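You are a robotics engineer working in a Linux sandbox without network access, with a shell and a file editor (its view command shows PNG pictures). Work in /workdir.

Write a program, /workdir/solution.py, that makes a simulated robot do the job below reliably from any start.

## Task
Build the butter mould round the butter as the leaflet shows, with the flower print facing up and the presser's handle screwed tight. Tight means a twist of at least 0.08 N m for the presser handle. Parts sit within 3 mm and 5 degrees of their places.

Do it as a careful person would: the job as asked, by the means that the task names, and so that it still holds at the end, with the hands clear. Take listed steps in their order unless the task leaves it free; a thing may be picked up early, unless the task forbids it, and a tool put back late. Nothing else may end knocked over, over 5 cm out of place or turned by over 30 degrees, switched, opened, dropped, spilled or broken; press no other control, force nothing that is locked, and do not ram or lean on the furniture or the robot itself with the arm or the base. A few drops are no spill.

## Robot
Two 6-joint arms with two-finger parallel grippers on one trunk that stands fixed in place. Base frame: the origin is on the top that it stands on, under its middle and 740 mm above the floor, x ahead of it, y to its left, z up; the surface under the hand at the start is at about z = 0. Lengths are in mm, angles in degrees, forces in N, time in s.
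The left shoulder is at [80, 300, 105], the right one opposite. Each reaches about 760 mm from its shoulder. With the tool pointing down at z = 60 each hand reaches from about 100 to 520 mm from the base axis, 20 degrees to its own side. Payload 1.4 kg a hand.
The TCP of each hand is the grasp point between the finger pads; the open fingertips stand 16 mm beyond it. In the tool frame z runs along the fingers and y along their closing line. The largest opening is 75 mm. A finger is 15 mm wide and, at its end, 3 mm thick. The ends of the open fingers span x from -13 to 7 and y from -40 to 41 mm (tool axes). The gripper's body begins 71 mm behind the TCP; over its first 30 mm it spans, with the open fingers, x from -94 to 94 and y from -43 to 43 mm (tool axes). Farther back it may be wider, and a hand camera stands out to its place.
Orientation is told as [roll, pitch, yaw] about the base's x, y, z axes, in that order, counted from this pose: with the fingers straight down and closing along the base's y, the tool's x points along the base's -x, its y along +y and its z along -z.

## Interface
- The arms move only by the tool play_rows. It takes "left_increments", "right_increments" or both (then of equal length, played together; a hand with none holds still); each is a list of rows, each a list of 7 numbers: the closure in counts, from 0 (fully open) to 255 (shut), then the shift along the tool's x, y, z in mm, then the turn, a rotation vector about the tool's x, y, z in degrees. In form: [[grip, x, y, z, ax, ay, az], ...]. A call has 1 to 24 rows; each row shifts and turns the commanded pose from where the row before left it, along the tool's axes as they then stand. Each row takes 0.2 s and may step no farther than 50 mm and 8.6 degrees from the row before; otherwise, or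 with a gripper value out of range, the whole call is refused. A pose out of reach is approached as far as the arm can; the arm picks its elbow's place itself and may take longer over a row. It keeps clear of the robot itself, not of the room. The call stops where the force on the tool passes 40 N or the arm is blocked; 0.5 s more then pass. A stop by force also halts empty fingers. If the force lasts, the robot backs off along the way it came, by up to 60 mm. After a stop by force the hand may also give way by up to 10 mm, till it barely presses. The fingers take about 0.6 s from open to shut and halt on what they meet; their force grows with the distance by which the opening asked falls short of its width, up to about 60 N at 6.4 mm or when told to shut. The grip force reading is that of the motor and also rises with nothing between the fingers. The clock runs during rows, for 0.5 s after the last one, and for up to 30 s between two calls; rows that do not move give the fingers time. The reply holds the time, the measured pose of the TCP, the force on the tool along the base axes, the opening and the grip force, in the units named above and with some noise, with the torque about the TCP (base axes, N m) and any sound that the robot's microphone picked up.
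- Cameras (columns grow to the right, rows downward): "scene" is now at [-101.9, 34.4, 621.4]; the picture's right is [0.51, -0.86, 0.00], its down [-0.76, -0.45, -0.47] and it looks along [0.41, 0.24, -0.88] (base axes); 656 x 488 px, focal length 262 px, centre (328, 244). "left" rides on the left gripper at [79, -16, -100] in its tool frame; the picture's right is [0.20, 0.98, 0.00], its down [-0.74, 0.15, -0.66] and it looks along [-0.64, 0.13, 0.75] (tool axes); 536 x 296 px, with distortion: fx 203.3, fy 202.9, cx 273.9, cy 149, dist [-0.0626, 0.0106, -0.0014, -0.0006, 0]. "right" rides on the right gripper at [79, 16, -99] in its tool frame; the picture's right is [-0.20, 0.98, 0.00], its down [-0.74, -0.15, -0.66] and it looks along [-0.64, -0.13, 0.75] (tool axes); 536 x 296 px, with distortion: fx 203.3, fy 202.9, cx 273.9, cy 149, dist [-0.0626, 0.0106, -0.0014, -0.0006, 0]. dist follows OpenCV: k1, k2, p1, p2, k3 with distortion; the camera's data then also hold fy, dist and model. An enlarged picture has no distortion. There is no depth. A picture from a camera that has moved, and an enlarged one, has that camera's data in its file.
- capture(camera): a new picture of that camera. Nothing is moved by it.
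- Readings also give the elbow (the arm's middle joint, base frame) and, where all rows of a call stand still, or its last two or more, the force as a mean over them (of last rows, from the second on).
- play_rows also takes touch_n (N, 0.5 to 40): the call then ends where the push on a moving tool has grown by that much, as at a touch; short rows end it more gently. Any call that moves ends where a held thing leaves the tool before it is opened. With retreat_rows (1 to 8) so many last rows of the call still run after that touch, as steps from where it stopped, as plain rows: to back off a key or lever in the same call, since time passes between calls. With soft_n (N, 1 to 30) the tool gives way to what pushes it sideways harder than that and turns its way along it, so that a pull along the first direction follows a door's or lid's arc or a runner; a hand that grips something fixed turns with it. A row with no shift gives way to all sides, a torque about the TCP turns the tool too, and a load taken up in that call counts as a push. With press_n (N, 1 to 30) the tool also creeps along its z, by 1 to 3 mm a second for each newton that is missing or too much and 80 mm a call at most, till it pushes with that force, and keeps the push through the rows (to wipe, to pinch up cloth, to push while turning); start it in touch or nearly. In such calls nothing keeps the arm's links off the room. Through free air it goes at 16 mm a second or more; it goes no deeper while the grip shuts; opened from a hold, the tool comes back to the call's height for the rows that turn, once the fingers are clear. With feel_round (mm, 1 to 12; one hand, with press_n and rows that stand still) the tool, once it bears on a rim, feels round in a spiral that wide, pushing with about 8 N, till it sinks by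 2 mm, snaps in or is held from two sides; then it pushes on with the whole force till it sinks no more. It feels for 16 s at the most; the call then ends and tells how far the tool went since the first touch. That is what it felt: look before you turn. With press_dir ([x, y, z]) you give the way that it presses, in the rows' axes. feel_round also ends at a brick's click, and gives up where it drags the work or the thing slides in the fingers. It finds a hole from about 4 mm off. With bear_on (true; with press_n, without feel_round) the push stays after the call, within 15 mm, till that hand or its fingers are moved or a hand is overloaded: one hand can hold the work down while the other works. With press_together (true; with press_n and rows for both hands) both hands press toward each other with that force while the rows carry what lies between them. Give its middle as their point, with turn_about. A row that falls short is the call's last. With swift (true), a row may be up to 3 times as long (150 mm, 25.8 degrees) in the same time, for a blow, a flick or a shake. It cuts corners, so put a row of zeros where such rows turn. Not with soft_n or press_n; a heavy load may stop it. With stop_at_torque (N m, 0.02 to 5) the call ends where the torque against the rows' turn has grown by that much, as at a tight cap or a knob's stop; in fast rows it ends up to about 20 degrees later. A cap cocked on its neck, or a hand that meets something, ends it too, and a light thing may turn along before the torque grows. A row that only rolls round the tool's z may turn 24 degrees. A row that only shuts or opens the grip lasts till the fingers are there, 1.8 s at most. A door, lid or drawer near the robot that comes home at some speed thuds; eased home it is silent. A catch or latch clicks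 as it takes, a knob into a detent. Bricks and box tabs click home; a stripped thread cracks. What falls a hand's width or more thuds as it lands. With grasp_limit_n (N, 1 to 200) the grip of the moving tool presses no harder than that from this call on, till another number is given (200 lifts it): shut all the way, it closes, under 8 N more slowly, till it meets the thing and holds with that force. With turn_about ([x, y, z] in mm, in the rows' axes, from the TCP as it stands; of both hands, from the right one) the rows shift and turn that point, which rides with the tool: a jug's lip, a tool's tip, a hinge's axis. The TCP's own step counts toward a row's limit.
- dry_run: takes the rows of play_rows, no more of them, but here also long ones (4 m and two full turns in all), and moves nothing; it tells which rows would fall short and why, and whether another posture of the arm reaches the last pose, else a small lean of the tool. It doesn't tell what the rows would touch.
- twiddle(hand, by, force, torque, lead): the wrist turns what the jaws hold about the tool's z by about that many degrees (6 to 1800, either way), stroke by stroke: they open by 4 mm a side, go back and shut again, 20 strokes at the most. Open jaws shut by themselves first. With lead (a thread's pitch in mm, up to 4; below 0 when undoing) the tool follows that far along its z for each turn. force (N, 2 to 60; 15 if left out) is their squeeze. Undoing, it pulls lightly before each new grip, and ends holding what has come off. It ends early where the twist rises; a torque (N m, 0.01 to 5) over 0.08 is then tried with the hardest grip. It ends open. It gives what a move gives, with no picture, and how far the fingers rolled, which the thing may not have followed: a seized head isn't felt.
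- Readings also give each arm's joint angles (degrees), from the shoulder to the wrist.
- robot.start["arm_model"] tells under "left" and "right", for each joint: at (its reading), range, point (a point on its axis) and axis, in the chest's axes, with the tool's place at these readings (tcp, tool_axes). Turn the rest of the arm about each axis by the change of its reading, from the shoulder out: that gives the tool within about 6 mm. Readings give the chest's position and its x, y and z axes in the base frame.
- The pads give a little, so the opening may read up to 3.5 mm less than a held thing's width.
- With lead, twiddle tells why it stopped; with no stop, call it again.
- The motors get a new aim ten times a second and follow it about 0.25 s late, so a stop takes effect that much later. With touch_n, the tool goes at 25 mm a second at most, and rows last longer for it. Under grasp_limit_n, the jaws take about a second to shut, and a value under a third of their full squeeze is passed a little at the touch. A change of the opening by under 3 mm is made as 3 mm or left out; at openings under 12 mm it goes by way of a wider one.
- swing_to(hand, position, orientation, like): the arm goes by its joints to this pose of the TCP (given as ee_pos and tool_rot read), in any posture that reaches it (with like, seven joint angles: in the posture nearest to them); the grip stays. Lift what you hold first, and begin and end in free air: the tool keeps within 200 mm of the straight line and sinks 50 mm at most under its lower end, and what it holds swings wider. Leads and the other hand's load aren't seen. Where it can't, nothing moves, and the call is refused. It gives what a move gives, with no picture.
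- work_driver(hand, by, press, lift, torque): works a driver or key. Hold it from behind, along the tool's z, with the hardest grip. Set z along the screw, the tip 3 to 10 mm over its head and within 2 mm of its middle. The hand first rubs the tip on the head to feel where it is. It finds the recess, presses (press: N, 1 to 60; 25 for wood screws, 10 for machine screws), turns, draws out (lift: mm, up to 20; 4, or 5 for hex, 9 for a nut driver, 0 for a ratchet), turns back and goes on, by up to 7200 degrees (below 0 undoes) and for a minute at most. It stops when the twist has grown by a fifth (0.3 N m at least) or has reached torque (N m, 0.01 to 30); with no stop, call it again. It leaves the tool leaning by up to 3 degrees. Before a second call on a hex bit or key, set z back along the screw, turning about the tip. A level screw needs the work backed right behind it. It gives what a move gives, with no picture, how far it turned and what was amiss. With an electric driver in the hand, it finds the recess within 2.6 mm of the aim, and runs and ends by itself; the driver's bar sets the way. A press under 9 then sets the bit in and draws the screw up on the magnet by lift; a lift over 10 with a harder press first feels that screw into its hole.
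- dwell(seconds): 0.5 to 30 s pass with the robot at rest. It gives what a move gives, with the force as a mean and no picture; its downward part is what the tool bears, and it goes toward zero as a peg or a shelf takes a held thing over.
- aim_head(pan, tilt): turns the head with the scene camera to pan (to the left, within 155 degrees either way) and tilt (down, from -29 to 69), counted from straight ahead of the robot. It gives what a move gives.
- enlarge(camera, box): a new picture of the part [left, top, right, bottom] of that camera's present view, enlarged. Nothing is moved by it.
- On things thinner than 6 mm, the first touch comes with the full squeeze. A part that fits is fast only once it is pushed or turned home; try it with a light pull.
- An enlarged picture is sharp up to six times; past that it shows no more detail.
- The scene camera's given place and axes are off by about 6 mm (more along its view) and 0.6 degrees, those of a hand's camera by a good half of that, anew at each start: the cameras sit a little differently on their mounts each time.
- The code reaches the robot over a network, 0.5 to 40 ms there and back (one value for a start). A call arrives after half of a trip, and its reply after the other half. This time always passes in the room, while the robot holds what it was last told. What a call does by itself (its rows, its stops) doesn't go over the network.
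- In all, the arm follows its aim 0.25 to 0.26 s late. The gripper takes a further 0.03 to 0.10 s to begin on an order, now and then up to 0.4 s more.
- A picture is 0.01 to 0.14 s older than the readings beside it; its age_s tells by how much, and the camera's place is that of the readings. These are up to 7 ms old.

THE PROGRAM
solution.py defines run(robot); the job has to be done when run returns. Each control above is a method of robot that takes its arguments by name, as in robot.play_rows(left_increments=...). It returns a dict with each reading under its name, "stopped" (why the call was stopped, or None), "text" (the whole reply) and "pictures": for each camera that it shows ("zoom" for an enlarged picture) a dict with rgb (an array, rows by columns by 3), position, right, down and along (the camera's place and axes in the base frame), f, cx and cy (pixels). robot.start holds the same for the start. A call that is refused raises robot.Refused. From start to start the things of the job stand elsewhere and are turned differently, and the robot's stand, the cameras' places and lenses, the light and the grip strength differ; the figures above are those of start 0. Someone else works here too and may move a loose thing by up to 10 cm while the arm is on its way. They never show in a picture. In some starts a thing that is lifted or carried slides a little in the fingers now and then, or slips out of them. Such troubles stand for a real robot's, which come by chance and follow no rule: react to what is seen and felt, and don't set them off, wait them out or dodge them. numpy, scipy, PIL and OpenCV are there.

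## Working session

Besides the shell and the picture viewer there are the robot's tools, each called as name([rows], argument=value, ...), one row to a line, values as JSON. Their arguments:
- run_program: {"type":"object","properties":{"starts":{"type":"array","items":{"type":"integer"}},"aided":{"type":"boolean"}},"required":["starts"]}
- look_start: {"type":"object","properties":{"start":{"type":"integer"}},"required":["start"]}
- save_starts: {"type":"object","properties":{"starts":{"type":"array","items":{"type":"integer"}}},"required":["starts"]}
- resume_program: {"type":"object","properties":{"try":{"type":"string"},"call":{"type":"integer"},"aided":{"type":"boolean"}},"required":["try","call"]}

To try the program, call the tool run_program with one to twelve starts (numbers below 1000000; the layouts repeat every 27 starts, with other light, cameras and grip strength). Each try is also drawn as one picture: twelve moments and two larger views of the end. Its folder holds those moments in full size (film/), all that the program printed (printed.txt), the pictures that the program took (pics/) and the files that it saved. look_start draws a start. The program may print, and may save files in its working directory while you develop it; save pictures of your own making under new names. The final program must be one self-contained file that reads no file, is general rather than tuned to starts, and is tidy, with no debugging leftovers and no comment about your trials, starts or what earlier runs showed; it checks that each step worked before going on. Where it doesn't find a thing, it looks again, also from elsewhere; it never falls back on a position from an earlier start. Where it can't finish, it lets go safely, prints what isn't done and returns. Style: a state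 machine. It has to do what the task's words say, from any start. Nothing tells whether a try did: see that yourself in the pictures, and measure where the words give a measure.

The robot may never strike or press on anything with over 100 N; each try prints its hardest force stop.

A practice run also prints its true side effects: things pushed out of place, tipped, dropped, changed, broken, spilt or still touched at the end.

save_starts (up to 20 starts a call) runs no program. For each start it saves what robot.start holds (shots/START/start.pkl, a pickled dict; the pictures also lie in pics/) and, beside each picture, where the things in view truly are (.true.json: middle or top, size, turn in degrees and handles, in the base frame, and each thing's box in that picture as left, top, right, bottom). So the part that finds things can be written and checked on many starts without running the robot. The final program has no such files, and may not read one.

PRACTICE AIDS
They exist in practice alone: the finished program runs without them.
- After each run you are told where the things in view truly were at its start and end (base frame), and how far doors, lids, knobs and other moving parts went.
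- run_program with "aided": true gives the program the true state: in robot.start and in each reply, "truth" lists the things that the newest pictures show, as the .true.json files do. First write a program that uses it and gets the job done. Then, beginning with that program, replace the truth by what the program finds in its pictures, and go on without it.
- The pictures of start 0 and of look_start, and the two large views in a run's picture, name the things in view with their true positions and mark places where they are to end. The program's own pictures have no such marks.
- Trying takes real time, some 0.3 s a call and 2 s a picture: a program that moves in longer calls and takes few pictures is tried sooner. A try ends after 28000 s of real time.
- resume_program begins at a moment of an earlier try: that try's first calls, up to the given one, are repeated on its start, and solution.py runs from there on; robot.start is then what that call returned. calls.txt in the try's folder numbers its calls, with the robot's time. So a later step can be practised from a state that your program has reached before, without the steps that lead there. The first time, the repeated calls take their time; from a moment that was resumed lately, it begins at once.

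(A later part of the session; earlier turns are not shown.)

```bash
cd /workdir; cat runs/005_start3/log.txt | cut -c1-420 | awk 'NR<22 || NR>160 || (NR<90) || NR%4==0' | sed 's/ None$//; s/\[[^]]*\] 7[45]\.[0-9]$//' 
```

```text
start 0.0 [396.8, -295.0, 118.3] [0.4, 2.0, -0.2] [0.0, -0.6, -0.4] 
0.6392538547515869
dict_keys(['stopped', 'text', 'time_s', 'left_ee_pos', 'left_tool_rot', 'left_force', 'left_mean force', 'left_torque', 'left_opening', 'left_finger_force', 'left_joint angles', 'left_elbow', 'right_ee_pos', 'right_tool_rot', 'right_force', 'right_mean force', 'right_torque', 'right_opening', 'right_finger_force', 'right_joint angles', 'right_elbow', "right joints allow a turn about the tool's z of", 'chest position'
dict_keys([])
time_s: 0.7
left_ee_pos: [396.2, 294.8, 112.2]
left_tool_rot: [-0.5, 1.1, 0.0]
left_force: [-0.7, 0.7, -0.1]
left_mean force: [-0.38, 0.08, 0.0]
left_torque: [-0.01, -0.02, 0.02]
left_opening: 75.0
left_finger_force: 0.0
left_joint angles: [0.6, 25.3, 0.0, 76.6, 79.1, 89.5, 0.6]
left_elbow: [192.8, 298.9, 344.0]
right_ee_pos: [396.8, -294.7, 118.3]
right_tool_rot: [0.4, 2.0, -0.2]
right_force: [0.2, 0.3, -0.1]
right_mean force: [0.26, -0.1, 0.21]
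right_torque: [-0.02, -0.02, 0.0]
right_opening: 75.0
right_finger_force: 0.1
right_joint angles: [0.6, 26.4, 0.0, 73.9, 81.7, 89.5, 0.7]
right_elbow: [197.0, -299.0, 342.0]
right joints allow a turn about the tool's z of: [120.0, -120.0]
chest position: [0.1, -0.1, 105.0]
chest axes: [[1.0, 0.0, 0.0], [0.0, 1.0, 0.0], [0.0, 0.0, 1.0]]
head pan, tilt: [-2.5, 58.0]
zero 1.5 [396.8, -294.7, 118.3] [0.4, 2.0, -0.2] [0.3, 0.7, -0.1] 
zero 2.2 [396.8, -294.7, 118.3] [0.4, 2.0, -0.2] [-1.0, 0.6, -0.7] 
zero 2.9 [396.8, -294.7, 118.3] [0.4, 2.0, -0.2] [-0.3, -0.2, 0.7] 
z1 3.6 [397.0, -294.6, 118.2] [0.4, 1.9, -0.2] [0.6, -0.3, 0.8] 
z1 4.3 [397.3, -294.5, 118.1] [0.4, 1.9, -0.1] [1.1, 0.2, 1.2] 
z1 5.1 [397.4, -294.7, 117.7] [0.4, 1.8, -0.1] [2.4, -0.8, 1.2] 
z1 5.8 [396.3, -294.7, 115.2] [0.4, 2.1, -0.1] [1.8, 0.5, 0.2] 
z1 6.5 [396.3, -294.7, 115.2] [0.4, 2.1, -0.1] [2.7, 1.1, 1.9] 
z1 7.2 [397.1, -294.6, 114.3] [0.4, 2.0, -0.1] [0.4, -0.1, 1.6] 
z1 7.9 [396.8, -294.5, 113.0] [0.4, 2.0, -0.1] [2.0, -0.2, 1.5] 
z1 8.7 [396.1, -294.5, 110.7] [0.4, 2.2, -0.1] [3.9, 0.7, 1.0] 
z-1 9.4 [395.6, -294.6, 110.7] [0.4, 2.3, -0.1] [0.5, 0.3, -0.2] 
z-1 10.1 [395.3, -295.4, 111.0] [0.4, 2.4, -0.2] [-3.0, 1.2, -1.8] 
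z-1 10.8 [395.3, -294.1, 110.9] [0.4, 2.4, -0.1] [-3.8, -0.9, -1.3] 
z-1 11.5 [395.1, -294.5, 111.3] [0.4, 2.4, -0.2] [-2.4, 1.2, -1.3] 
z-1 12.2 [396.5, -294.6, 113.1] [0.4, 2.2, -0.2] [-1.9, 0.3, -1.5] 
z-1 13.0 [396.2, -294.5, 113.3] [0.4, 2.2, -0.1] [-1.2, 0.3, -0.2] 
z-1 13.7 [395.3, -294.4, 113.6] [0.4, 2.4, -0.1] [-1.1, 0.8, -1.6] 
z-1 14.4 [396.5, -294.6, 116.5] [0.4, 2.1, -0.1] [-2.5, -0.8, -1.9] 
z-1 15.1 [396.5, -294.6, 116.5] [0.4, 2.1, -0.1] [-3.0, 0.2, -1.5] 
z-1 15.8 [396.0, -295.3, 117.7] [0.4, 2.2, -0.2] [-1.9, -0.4, -2.0] 
z-1 16.6 [396.5, -294.9, 119.4] [0.4, 2.1, -0.2] [-3.3, 1.3, -1.9] 
z-1 17.3 [396.9, -294.6, 121.0] [0.4, 1.9, -0.2] [-3.2, -0.2, -1.5] 
z-1 18.0 [396.2, -294.1, 121.4] [0.4, 2.1, -0.1] [-5.4, -0.6, -3.6] 
z-1 18.7 [396.8, -294.7, 124.1] [0.4, 1.9, -0.1] [-3.0, 0.2, -1.2] 
z-1 19.4 [396.9, -294.7, 124.1] [0.4, 1.9, -0.1] [-2.6, -0.4, -2.0] 
z-1 20.2 [396.4, -294.6, 125.3] [0.4, 2.0, -0.1] [-3.8, 0.7, -1.3] 
z1 20.9 [396.7, -294.6, 125.2] [0.4, 1.9, -0.1] [-1.0, -0.2, -1.2] 
z1 21.6 [396.9, -294.5, 125.1] [0.4, 1.8, -0.1] [0.1, 1.0, 0.4] 
z1 22.3 [396.9, -295.1, 124.9] [0.4, 1.8, -0.2] [-2.0, 0.5, 0.2] 
z1 23.1 [397.2, -294.8, 124.6] [0.4, 1.7, -0.2] [1.5, 0.4, 0.1] 
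z1 23.8 [396.7, -294.2, 123.5] [0.4, 1.9, -0.1] [3.6, 0.5, 2.4] 
z1 24.5 [396.7, -294.8, 122.3] [0.4, 1.9, -0.2] [1.1, 0.1, 0.8] 
z1 25.2 [397.0, -295.0, 121.6] [0.4, 1.9, -0.2] [1.9, 0.4, 0.9] 
z1 25.9 [396.6, -294.6, 119.1] [0.4, 2.0, -0.1] [3.2, -0.3, 1.4] 
x1 26.6 [395.6, -294.6, 118.7] [0.4, 2.2, -0.1] [1.5, -0.2, 0.5] 
x1 27.4 [395.3, -295.1, 118.2] [0.4, 2.3, -0.2] [2.1, 0.0, 2.1] 
x1 28.1 [394.2, -295.4, 117.1] [0.4, 2.6, -0.2] [5.0, 0.3, 2.6] 
x1 28.8 [394.2, -295.1, 116.9] [0.4, 2.6, -0.2] [2.7, 0.8, 2.0] 
x1 29.5 [392.1, -294.7, 115.2] [0.4, 2.8, -0.2] [4.4, 0.3, 1.2] 
x1 30.2 [392.2, -294.6, 115.1] [0.4, 2.8, -0.2] [2.9, 1.1, 0.6] 
x1 31.0 [390.1, -295.0, 116.0] [0.4, 2.8, -0.2] [3.0, 0.5, 1.4] 
x1 31.7 [389.0, -294.3, 116.2] [0.4, 2.8, -0.1] [6.7, -0.3, 1.3] 
x-1 32.4 [389.2, -294.6, 115.9] [0.4, 2.8, -0.1] [2.2, 0.2, 0.6] 
x-1 33.1 [389.1, -294.7, 115.9] [0.4, 2.9, -0.1] [-0.7, 0.4, -0.7] 
x-1 33.8 [389.0, -294.7, 115.8] [0.4, 2.9, -0.2] [-1.7, 0.4, -1.3] 
x-1 34.6 [389.1, -294.7, 115.8] [0.4, 2.9, -0.2] [-1.3, -0.4, 0.1] 
x-1 35.3 [391.0, -294.9, 117.5] [0.4, 2.4, -0.2] [-3.0, 0.1, -2.8] 
x-1 36.0 [393.1, -294.9, 119.3] [0.4, 1.9, -0.2] [-2.9, -0.7, -2.2] 
x-1 36.7 [393.2, -294.8, 119.3] [0.4, 1.9, -0.2] [-3.1, 0.4, -0.2] 
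x-1 37.4 [394.9, -294.6, 119.7] [0.4, 1.7, -0.1] [-5.2, -0.1, -2.8] 
x-1 38.2 [396.0, -294.7, 119.6] [0.4, 1.6, -0.2] [-3.0, -0.2, -0.4] 
x-1 38.9 [397.3, -295.1, 119.3] [0.4, 1.6, -0.2] [-4.3, -0.3, -2.9] 
x-1 39.6 [398.5, -294.7, 119.3] [0.4, 1.6, -0.2] [-4.0, 0.9, -1.5] 
x-1 40.3 [399.7, -294.8, 119.1] [0.4, 1.6, -0.2] [-3.0, 0.1, -2.1] 
x-1 41.0 [401.4, -294.4, 119.2] [0.4, 1.6, -0.1] [-4.1, 0.2, -3.0] 
x-1 41.8 [401.8, -294.5, 119.3] [0.4, 1.5, -0.1] [-3.3, -1.1, -1.1] 
x-1 42.5 [402.8, -294.5, 119.3] [0.4, 1.5, -0.1] [-4.3, 1.0, -2.1] 
x-1 43.2 [404.4, -294.6, 119.4] [0.4, 1.5, -0.1] [-3.7, -1.1, -1.3] 
x1 43.9 [404.6, -294.5, 119.5] [0.4, 1.5, -0.1] [-0.7, -0.1, 0.8] 
x1 44.6 [404.8, -295.3, 119.4] [0.4, 1.5, -0.2] [-2.2, -0.4, -0.8] 
x1 45.4 [404.3, -294.4, 119.0] [0.4, 1.5, -0.1] [2.5, -0.6, 0.9] 
x1 47.5 [399.9, -294.9, 115.6] [0.4, 2.6, -0.2] [4.1, 1.0, 0.4] 
y1 50.4 [397.3, -293.9, 115.4] [0.4, 2.8, 0.0] [1.8, 0.3, -0.1] 
y1 53.3 [397.1, -291.4, 115.4] [0.4, 2.8, 0.0] [3.2, 0.1, 1.1] 
y-1 56.1 [397.1, -289.7, 115.4] [0.4, 2.8, 0.0] [2.1, 0.0, -0.1] 
y-1 59.0 [397.1, -291.7, 115.4] [0.4, 2.8, -0.2] [2.8, 0.9, 0.3] 
y-1 61.9 [396.3, -295.3, 115.5] [0.4, 2.8, -0.4] [-0.1, 0.3, -1.3] 
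y-1 64.8 [396.7, -298.9, 115.2] [0.4, 2.7, -0.4] [2.2, 0.4, 1.1] 
y1 67.7 [396.5, -300.3, 115.3] [0.4, 2.7, -0.3] [2.9, -0.1, 0.7] 
y1 70.5 [396.5, -298.7, 115.2] [0.4, 2.7, -0.1] [2.2, 0.1, 0.2] 
rx0.5 73.5 [397.0, -295.8, 115.0] [-0.3, 2.6, -0.2] [3.7, -1.1, 0.7] 
rx-0.5 76.4 [397.2, -295.8, 115.0] [-0.8, 2.5, -0.1] [1.8, -0.1, 0.3] 
rx-0.5 79.3 [397.3, -294.9, 115.0] [0.9, 2.6, -0.5] [0.8, 0.1, -0.2] 
rx0.5 82.2 [397.2, -294.5, 115.2] [1.6, 2.5, -0.2] [3.1, 0.1, 0.2] 
ry0.5 85.0 [395.8, -295.3, 116.8] [0.9, 2.9, -0.1] [-2.8, -0.1, -2.0] 
ry-0.5 87.9 [397.7, -295.2, 117.0] [0.9, 3.3, -0.1] [2.4, -0.2, 1.3] 
ry-0.5 90.8 [397.4, -295.2, 115.4] [0.7, 1.9, 0.0] [4.1, -0.3, 2.1] 
ry0.5 93.8 [395.1, -295.6, 115.8] [0.6, 1.1, 0.0] [-2.4, -0.1, -0.6] 
rz0.5 96.7 [396.4, -295.8, 119.5] [0.6, 1.8, -0.5] [-4.1, -0.8, -1.3] 
rz0.5 97.4 [396.5, -294.8, 119.5] [0.6, 1.7, -1.1] [-3.4, -0.8, -1.8] 
rz0.5 98.1 [396.4, -295.3, 119.6] [0.6, 1.8, -1.7] [-2.1, 0.3, -0.6] 
rz-0.5 98.8 [396.3, -294.8, 119.6] [0.6, 1.8, -1.6] [-2.9, 0.3, -1.1] 
rz-0.5 99.5 [396.9, -294.9, 119.6] [0.6, 1.6, -1.4] [0.6, 0.8, 0.7] 
rz-0.5 100.2 [396.3, -294.5, 119.8] [0.6, 1.8, -1.3] [-0.5, 0.4, -0.3] 
rz-0.5 101.0 [396.4, -295.1, 119.7] [0.6, 1.7, -0.9] [0.6, 1.5, 0.5] 
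rz-0.5 101.7 [395.6, -295.3, 119.5] [0.6, 1.9, -0.5] [-2.5, 0.7, -1.7] 
rz-0.5 102.4 [395.9, -295.3, 119.5] [0.6, 1.8, -0.2] [-1.3, -0.7, -0.4] 
rz-0.5 103.1 [395.9, -295.7, 119.5] [0.6, 1.8, 0.5] [-1.5, -0.6, -0.3] 
rz-0.5 103.8 [396.1, -296.3, 119.5] [0.6, 1.8, 1.2] [-1.1, -0.9, -0.4] 
rz0.5 104.6 [396.1, -296.3, 119.5] [0.6, 1.8, 1.1] [-1.5, -1.1, -0.5] 
rz0.5 105.3 [396.1, -296.4, 119.5] [0.6, 1.8, 1.1] [-1.4, -0.3, 0.2] 
rz0.5 106.0 [396.3, -296.4, 119.5] [0.6, 1.8, 0.8] [-0.8, 0.3, 0.7] 
rz0.5 106.7 [396.3, -296.2, 119.5] [0.6, 1.8, 0.2] [0.8, -0.2, 1.7] 
z20 107.4 [396.9, -295.8, 101.0] [0.6, 1.7, 0.1] [-1.5, 0.1, -0.8] 
dwell 110.0 [396.8, -295.8, 101.0] [0.6, 1.7, 0.1] [1.1, -0.2, 1.1] 
z-20 110.7 [396.1, -295.8, 118.0] [0.6, 1.8, 0.0] [-2.9, -0.6, -1.0] 
dwell 113.2 [396.3, -295.7, 118.1] [0.6, 1.8, 0.0] [-3.8, -0.3, -1.1] 
z20 113.9 [397.5, -295.6, 100.1] [0.6, 1.6, 0.0] [3.8, -0.3, 0.0] 
dwell 116.4 [397.3, -295.6, 100.1] [0.6, 1.6, 0.0] [2.5, -0.9, 0.8] 
z-20 117.1 [396.3, -295.5, 117.3] [0.6, 1.8, 0.0] [-4.5, -0.5, -1.5] 
dwell 119.6 [396.5, -295.6, 117.8] [0.6, 1.7, 0.0] [-1.9, 0.3, -2.1] 
99.01139426231384
{'stopped': None, 'text': 'right hand would fall short: row 1 (row 1: joint 4 at its end (1 is at the shoulder); short by 176.0 mm and 0.0 degrees; no clear posture reaches the last pose from here)', 'right hand would fall short': 'row 1 (row 1: joint 4 at its end (1 is at the shoulder); short by 176.0 mm and 0.0 degrees; no clear posture reaches the last pose from here)', 'pictures': {}}
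{'stopped': None, 'text': 'every row is in reach', 'every row is in reach': '', 'pictures': {}}
0.4410698413848877 taken dict_keys(['stopped', 'text', 'taken', 'pictures'])
0.3105027675628662 1.91 times; it has an f, cx and cy of its own dict_keys(['stopped', 'text', '1.91 times; it has an f, cx and cy of its own', 'pictures']) {'position': array([ 321. , -280.2,  218.6]), 'right': array([0.2032, 0.9791, 0.0046]), 'down': array([ 0.7569, -0.1601,  0.6337]), 'along': array([ 0.6211, -0.1253, -0.7736]), 'f': 388.0, 'cx': 279.8, 'cy': 148.1, 'age_s': 0.045, 'rgb': (294, 536, 3)}
0.32830214500427246 {'position': array([ 321. , -280.2,  218.6]), 'right': array([0.2032, 0.9791, 0.0046]), 'down': array([ 0.7569, -0.1601,  0.6337]), 'along': array([ 0.6211, -0.1253, -0.7736]), 'f': 291.1, 'cx': 303.0, 'cy': 144.7, 'age_s': 0.021, 'rgb': (294, 536, 3)}
0.9501302242279053 time_s: 121.0
left_ee_pos: [396.2, 294.8, 112.2]
left_tool_rot: [-0.5, 1.1, 0.0]
left_force: [0.2, -0.8, -0.7]
left_torque: [-0.02, -0.02, 0.02]
left_opening: 75.0
left_finger_force: 0.1
left_joint angles: [0.6, 25.3, 0.0, 76.6, 79.1, 89.5, 0.6]
left_elbow: [192.8, 298.9, 344.0]
right_ee_pos: [396.5, -295.6, 117.8]
right_tool_rot: [0.6, 1.7, 0.0]
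right_force: [-3.7, -0.3, -1.8]
right_torque: [0.02, -0.03, 0.04]
right_opening: 75.0
right_finger_force: 0.0
right_joint angles: [0.4, 26.0, 0.0, 74.4, 81.3, 89.4, 0.4]
right_elbow: [196.0, -299.0, 342.0]
chest position: [0.1, -0.1, 105.0]
chest axes: [[1.0, 0.0, 0.0], [0.0, 1.0, 0.0], [0.0, 0.0, 1.0]]
head pan, tilt: [-29.9, 45.1] dict_keys([])
```

```bash
cd /workdir; mkdir -p src
cat > src/kin.py <<'E'
import numpy as np
from scipy.spatial.transform import Rotation

UP = np.array([0.0, 0.0, 1.0])


def pose(rot=None, pos=(0, 0, 0)):
    T = np.eye(4)
    if rot is not None:
        T[:3, :3] = rot
    T[:3, 3] = pos
    return T


def shift(x=0.0, y=0.0, z=0.0):
    return pose(None, (x, y, z))


def turn(axis, degrees):
    c, s = np.cos(np.radians(degrees)), np.sin(np.radians(degrees))
    i, j = {"x": (1, 2), "y": (2, 0), "z": (0, 1)}[axis]
    T = np.eye(4)
    T[i, i], T[i, j], T[j, i], T[j, j] = c, -s, s, c
    return T


def flat(x, y, yaw, z=0.0):
    return shift(x, y, z) @ turn("z", yaw)


def inv(T):
    return pose(T[:3, :3].T, -T[:3, :3].T @ T[:3, 3])


def apply(T, points):
    return np.asarray(points, float) @ T[:3, :3].T + T[:3, 3]


def rotvec(T):
    return np.degrees(Rotation.from_matrix(T[:3, :3]).as_rotvec())


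def twist(v):
    return pose(Rotation.from_rotvec(np.radians(v[3:6])).as_matrix(), v[:3])


def untwist(T):
    return np.r_[T[:3, 3], rotvec(T)]


def yaw_of(T):
    return np.degrees(np.arctan2(T[1, 0], T[0, 0]))


def wrap(angle, period=360.0):
    return (angle + period / 2) % period - period / 2


def blend(A, B, t):
    return A @ twist(untwist(inv(A) @ B) * t)


DOWN = turn("y", 180)
MOUNT = {"left": np.array([60.0, 300.0, 105.0]), "right": np.array([60.0, -300.0, 105.0])}
SHOULDER, UPPER, FORE, BEND, LINK = 20.0, 264.0, 252.24, 13.76, 74.0
CRANK = np.array([44.0, 0.0, 166.3])
LOW = np.array([-140.0, -88.0, 2.0, -88.0, -88.0, -118.0])
HIGH = np.array([140.0, 118.0, 175.0, 88.0, 88.0, 118.0])


def frames(side, q):
    """Frames of turret, upper arm, forearm, wrist link and tool."""
    turret = pose(None, MOUNT[side]) @ turn("z", q[0])
    upper = turret @ shift(SHOULDER) @ turn("y", q[1])
    fore = upper @ shift(z=UPPER) @ turn("y", q[2] - BEND)
    link = fore @ shift(z=FORE) @ turn("y", q[3] + BEND)
    tool = link @ shift(z=LINK) @ turn("x", -q[4]) @ turn("z", q[5]) @ shift(*CRANK)
    return turret, upper, fore, link, tool


def forward(side, q):
    return frames(side, q)[-1]


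def inverse(side, T):
    """Joint angles for a tool pose, or None beyond the arm's length."""
    R = T[:3, :3]
    w = T[:3, 3] - R @ CRANK - MOUNT[side]
    heading = np.arctan2(w[1], w[0])
    out = np.array([np.cos(heading), np.sin(heading), 0.0])
    across = np.array([-out[1], out[0], 0.0])
    swing = np.arcsin(np.clip(R[:, 2] @ across, -1, 1))
    pitch = np.arctan2(R[:, 2] @ out, R[2, 2]) % (2 * np.pi)
    r = w @ out - SHOULDER - LINK * np.sin(pitch)
    z = w[2] - LINK * np.cos(pitch)
    c = (r * r + z * z - UPPER ** 2 - FORE ** 2) / (2 * UPPER * FORE)
    if abs(c) >= 1:
        return None
    elbow = np.arccos(c)
    lift = np.arctan2(r, z) - np.arctan2(FORE * np.sin(elbow), UPPER + FORE * c)
    normal = out * np.cos(pitch) - UP * np.sin(pitch)
    roll = np.arctan2(-R[:, 1] @ normal, R[:, 0] @ normal)
    q = np.degrees([heading, lift, elbow, pitch - lift - elbow, swing, roll])
    return q + [0, 0, BEND, -BEND, 0, 0]


def tool_pose(reply, side):
    rot = Rotation.from_euler("xyz", reply[side + "_tool_rot"], degrees=True).as_matrix()
    return pose(rot @ DOWN[:3, :3], reply[side + "_ee_pos"])
E
python3 - <<'E'
import sys; sys.path.insert(0,'src')
from kin import *
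import pickle
np.set_printoptions(precision=2,suppress=True,linewidth=150)
for i in (0,1,24):
    s=pickle.load(open(f'shots/{i}/start.pkl','rb'))
    for side in ('left','right'):
        T=tool_pose(s,side); q=inverse(side,T)
        print(q,s[side+'_joint angles'],np.abs(forward(side,q)-T).max(), np.abs(T[:3,:3]-np.array(s['arm_model'][side]['tool_axes']).T).max())
q=np.array([20,30,60,50,30,-70.]); print(inverse('left',forward('left',q)))
E
```

```text
[-0.41 25.43 78.88 76.68 -0.41 -0.61] [0.4, 25.5, 0.0, 78.8, 76.8, 89.6, 0.6] 5.684341886080802e-14 0.0006724943351310818
[ 0.54 26.39 73.82 81.89  0.52  0.54] [0.5, 26.4, 0.0, 73.8, 81.9, 89.4, 0.5] 5.684341886080802e-14 0.0006793252971575483
[56.58 23.24 80.03 76.34  0.5  56.18] [-56.6, 23.2, 0.0, 80.1, 76.3, 90.5, -56.1] 2.842170943040401e-14 0.0008556749462360945
[ 0.5  26.28 73.91 81.7   0.52  0.7 ] [0.5, 26.3, 0.0, 73.8, 81.7, 89.5, 0.7] 7.105427357601002e-14 0.0005422110969327786
[-11.87  25.11  74.67  81.04  -0.48 -11.77] [11.8, 25.1, 0.0, 74.7, 81.1, 89.5, 11.8] 5.684341886080802e-14 0.0007926826881794434
[-43.7    5.16 100.78  74.14  -0.21 -43.5 ] [-43.7, 5.1, 0.0, 100.8, 74.1, 90.2, -43.5] 1.1368683772161603e-13 0.00079671716537871
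[ 20.  30.  60.  50.  30. -70.]
```

```bash
cd /workdir; cat > src/explore_lib.py <<'E'
import pickle
LOG = open("log.txt", "w")
np.set_printoptions(precision=2, suppress=True, linewidth=170)
def P(*a): print(*a, file=LOG, flush=True)
class XH:
    def __init__(s, robot, side):
        s.robot, s.side = robot, side
        s.cmd = tool_pose(robot.start, side); s.grip = 0; s.r = robot.start
    def meas(s): return tool_pose(s.r, s.side)
    def play(s, poses, **kw):
        rows = []
        for T in poses:
            rows.append([s.grip, *untwist(inv(s.cmd) @ T).tolist()]); s.cmd = T
        for i in range(0, len(rows), 24):
            s.r = s.robot.play_rows(**{s.side + "_increments": rows[i:i + 24]}, **kw)
            if s.r["stopped"]: P("STOP", s.r["stopped"])
        return s.r
    def joint(s, T):
        q0, q1 = inverse(s.side, s.cmd), inverse(s.side, T)
        n = 1
        while True:
            ps = [forward(s.side, q0 + (q1 - q0) * k / n) for k in range(n + 1)]
            d = [untwist(inv(a) @ b) for a, b in zip(ps, ps[1:])]
            if all(np.linalg.norm(v[:3]) < 35 and np.linalg.norm(v[3:]) < 8 for v in d): break
            n += 1
        s.play(ps[1:])
    def line(s, T, step=25, **kw):
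        v = untwist(inv(s.cmd) @ T); n = int(max(np.linalg.norm(v[:3]) / step, np.linalg.norm(v[3:]) / 7)) + 1
        A = s.cmd
        return s.play([blend(A, T, k / n) for k in range(1, n + 1)], **kw)
    def close(s, g, **kw):
        s.grip = g; return s.play([s.cmd], **kw)
def hover(side, p, roll=0, lean=0, swing=0):
    d = np.array(p) - MOUNT[side]; h = np.degrees(np.arctan2(d[1], d[0]))
    T = flat(p[0], p[1], h, p[2]) @ turn("y", 180 - lean) @ turn("x", -swing) @ turn("z", roll)
    q = inverse(side, T); assert q is not None and (q > LOW + 2).all() and (q < HIGH - 2).all(), (p, q)
    return T
SHOTS = {}
def shot(robot, name, cam, box=None):
    r = robot.capture(camera=cam) if box is None else robot.enlarge(camera=cam, box=[float(b) for b in box])
    SHOTS[name] = r["pictures"][cam if box is None else "zoom"]
    pickle.dump(SHOTS, open("shots.pkl", "wb"))
    return SHOTS[name]
def zoom_at(robot, name, cam, full, p, k):
    d = np.array(p) - full["position"]; z = d @ full["along"]
    u, v = full["cx"] + full["f"] * (d @ full["right"]) / z, full["cy"] + full["f"] * (d @ full["down"]) / z
    h, w = full["rgb"].shape[:2]
    u = np.clip(u, w / k / 2, w - w / k / 2); v = np.clip(v, h / k / 2, h - h / k / 2)
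    return shot(robot, name, cam, [u - w / k / 2, v - h / k / 2, u + w / k / 2, v + h / k / 2])
E
cat > src/x1.py <<'E'
def run(robot):
    L, R = XH(robot, "left"), XH(robot, "right")
    def look(H, name, p, tcp, ks=(3,), **kw):
        H.joint(hover(H.side, tcp, **kw))
        P(name, inverse(H.side, H.cmd), inverse(H.side, H.meas()) - inverse(H.side, H.cmd))
        f = shot(robot, name, H.side)
        for k in ks: zoom_at(robot, f"{name}_z{k}", H.side, f, p, k)
    sc = shot(robot, "scene0", "scene")
    zoom_at(robot, "gripR0", "scene", sc, (420, -295, 190), 3)
    look(R, "handle", (348, -429, 17), (340, -420, 80), ks=(4,))
    look(R, "handle2", (348, -429, 17), (340, -420, 80), ks=(4,), roll=-90)
    look(R, "handle3", (348, -429, 17), (340, -420, 80), ks=(4,), roll=90)
    look(R, "presser", (160, -415, 15), (170, -440, 80), ks=(2,5))
    R.joint(hover("right", (330, -300, 120)))
    look(R, "plate", (119, -172, 6), (130, -150, 80), ks=(2,))
    look(R, "base", (398, -45, 25), (390, -55, 90), ks=(2,4), lean=10)
    look(R, "base2", (320, -30, 25), (330, -55, 80), ks=(3,), lean=0, roll=60)
    R.joint(hover("right", (300, -150, 130), lean=5))
    for roll in (-90, 0, 90):
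        R.joint(hover("right", (300, -100, 130), lean=5, roll=roll))
        zoom_at(robot, f"gripR_{roll}", "scene", sc, (310, -100, 210), 2.5)
        P(roll, R.meas().tolist())
    R.joint(hover("right", (330, -330, 130), lean=5))
    look(L, "yoke", (418, 333, 21), (400, 330, 95), ks=(2,), lean=15)
    look(L, "yoke2", (418, 333, 21), (400, 330, 95), ks=(2,), lean=5, roll=80)
    L.joint(hover("left", (400, 300, 135), lean=15))
    look(L, "rack", (419, 175, 70), (400, 190, 135), ks=(2,), lean=20)
    look(L, "rack2", (419, 175, 70), (410, 190, 130), ks=(2,), lean=12, roll=-90)
    look(L, "rack3", (419, 175, 70), (410, 190, 130), ks=(2,), lean=12, roll=90)
    L.joint(hover("left", (300, 550, 135), lean=15))
    zoom_at(robot, "s_rack", "scene", sc, (419, 175, 50), 5)
    zoom_at(robot, "s_rackA", "scene", sc, (385, 95, 60), 8)
    zoom_at(robot, "s_yoke", "scene", sc, (418, 333, 21), 8)
    zoom_at(robot, "s_base", "scene", sc, (398, -45, 25), 5)
    zoom_at(robot, "s_leaf", "scene", sc, (600, -130, 45), 9)
    shot(robot, "s_leaf8", "scene", [368, 98, 418, 135])
    shot(robot, "s_leaf9", "scene", [272, 134, 330, 172])
    R.joint(hover("right", (250, -80, 135), lean=5))
    zoom_at(robot, "s_handle", "scene", sc, (348, -429, 17), 10)
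    shot(robot, "scene1", "scene")
E
cat src/kin.py src/explore_lib.py src/x1.py > solution.py
cat > dump.py <<'E'
import sys,pickle
from PIL import Image
# dump.py RUN OUT COLS names...
S=pickle.load(open(sys.argv[1]+'/shots.pkl','rb'))
ims=[Image.fromarray(S[n]['rgb']) for n in sys.argv[4:]];cols=int(sys.argv[3])
w=max(i.width for i in ims);h=max(i.height for i in ims)
W=Image.new('RGB',(w*cols,h*((len(ims)+cols-1)//cols)))
for k,i in enumerate(ims): W.paste(i,(w*(k%cols),h*(k//cols)))
W.save(sys.argv[2])
E
python3 - <<'E'
import os; os.chdir('/workdir/tmp')
exec(open('../solution.py').read())
import pickle
class Fake:
    start=pickle.load(open('../shots/3/start.pkl','rb'))
    def play_rows(s,**k): return s.start
    def capture(s,camera): return s.start
    def enlarge(s,camera,box): return {'pictures':{'zoom':s.start['pictures'][camera]}}
run(Fake()); print('ok')
E
```

```text
ok
```

run_program(starts=[3])

```text
start 3: the program ran to its end; ended at 57 s after 61 calls; force stops 0; side effects: none; picture: runs/006_start3/film.png
truly, at the start (base frame, mm): butter mould base middle [398.0, -45.0, 18.0], turned -11.0 degrees; flower print plate middle [119.0, -172.0, 6.0], turned 173.0 degrees; chilled butter block middle [194.0, 60.0, 24.0], turned 63.0 degrees; grooved side board middle [461.0, 156.0, 46.0], turned -114.0 degrees; end board middle [358.0, 150.0, 42.0], turned -24.0 degrees; clamping yoke middle [418.0, 333.0, 21.0], turned -71.0 degrees; grooved side board middle [419.0, 175.0, 46.0], turned -114.0 degrees; end board middle [396.0, 236.0, 42.0], turned -24.0 degrees; presser plate middle [160.0, -415.0, 15.0], turned 62.0 degrees; presser handle middle [348.0, -429.0, 17.0], turned -117.0 degrees; butter saucer middle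 [333.0, -264.0, 6.0], turned -91.0 degrees; board rack middle [419.0, 175.0, 11.0], turned -114.0 degrees; cream crock middle [606.0, 449.0, 97.0], turned -91.0 degrees; milk setting bowl middle [573.0, -500.0, 42.0], turned -91.0 degrees; leaflet middle [655.0, -58.0, 133.0], turned -92.0 degrees
truly, at the end (base frame, mm): butter mould base middle [398.0, -45.0, 18.0], turned -11.0 degrees; flower print plate middle [119.0, -172.0, 6.0], turned 173.0 degrees; chilled butter block middle [194.0, 60.0, 24.0], turned 63.0 degrees; grooved side board middle [461.0, 156.0, 46.0], turned -114.0 degrees; end board middle [358.0, 150.0, 42.0], turned -24.0 degrees; clamping yoke middle [418.0, 333.0, 21.0], turned -71.0 degrees; grooved side board middle [419.0, 175.0, 46.0], turned -114.0 degrees; end board middle [396.0, 236.0, 42.0], turned -24.0 degrees; clamping yoke middle [191.0, 431.0, 21.0], turned 107.0 degrees; presser plate middle [160.0, -415.0, 15.0], turned 62.0 degrees; presser handle middle [348.0, -429.0, 17.0], turned -117.0 degrees; butter saucer middle [333.0, -264.0, 6.0], turned -91.0 degrees; cream crock middle [606.0, 449.0, 97.0], turned -91.0 degrees; board rack middle [419.0, 175.0, 11.0], turned -114.0 degrees; leaflet middle [655.0, -58.0, 133.0], turned -92.0 degrees
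```

```bash
cd /workdir; cat runs/006_start3/log.txt | cut -c1-200; python3 dump.py runs/006_start3 tmp/a.png 3 handle_z4 handle2_z4 handle3_z4 presser presser_z2 presser_z5 plate_z2 base base_z2 base_z4 base2_z3 yoke_z2 yoke2_z2 rack2 rack3 rack_z2 rack2_z2 rack3_z2; python3 dump.py runs/006_start3 tmp/b.png 3 gripR0 gripR_-90 gripR_0 gripR_90 s_rackA s_yoke s_leaf s_leaf8 s_handle
```

```text
handle [-23.2   17.43  94.67  67.9   -0.    -0.  ] [ 0.56  0.51 -0.1   0.09  0.1   0.46]
handle2 [-14.98   8.65 105.54  65.8   -0.   -81.78] [-0.4   0.65 -0.43  0.38  0.09  0.3 ]
handle3 [-31.42   8.65 105.54  65.8    0.    81.78] [-0.05  0.46 -0.35  0.21  0.05 -0.65]
presser [-51.84 -10.08 124.03  66.05   0.    -0.  ] [ 0.21  0.72 -0.68 -0.14 -0.2   0.47]
plate [ 64.98 -12.96 126.3   66.66  -0.     0.  ] [-0.7   0.1  -0.31  0.42  0.4  -0.02]
base [36.59 32.14 70.32 67.54  0.   -0.  ] [ 0.36 -0.49  0.06 -0.07  0.11 -0.05]
base2 [36.59 26.34 82.27 71.4   0.   54.37] [ 0.15  0.96 -0.6  -0.38  0.14 -0.63]
-90 [[0.6279477546325847, -0.7761880472260796, 0.05668979445420597, 302.0], [-0.7782241832894601, -0.6256009795898125, 0.05468578315905799, -100.1], [-0.006981260297961673, -0.07845718373502669, -0.99
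0 [[-0.7572764377555832, -0.6492035245107179, 0.07118413153980617, 298.8], [-0.6467751790436207, 0.7606067967113339, 0.056206481562328124, -101.3], [-0.0906325801977803, -0.0034762852854280657, -0.995
90 [[-0.6454537553748352, 0.7612647267208946, 0.06217286806223726, 300.7], [0.7637913753278575, 0.6436771404630932, 0.0479840996584869, -100.2], [-0.003490651415223857, 0.07845861772818433, -0.9969112
yoke [ 5.04 11.07 98.51 55.42  0.   -0.  ] [-0.36  0.51 -0.19  0.08 -0.14 -0.21]
yoke2 [-2.34 13.15 96.76 65.13  0.64 72.65] [ 0.21 -0.3   0.2   0.13 -0.31 -0.51]
rack [-17.93   9.7   91.64  58.66   0.     0.  ] [ 0.23  1.01 -0.85  0.75 -0.13  0.09]
rack2 [ -9.9   10.41  93.25  64.44  -1.56 -82.62] [-0.33  0.13 -0.2  -0.38  0.39  0.31]
rack3 [-24.99  10.41  93.25  64.44   1.56  82.62] [ 0.24  0.14 -0.04  0.04 -0.43 -0.5 ]
```

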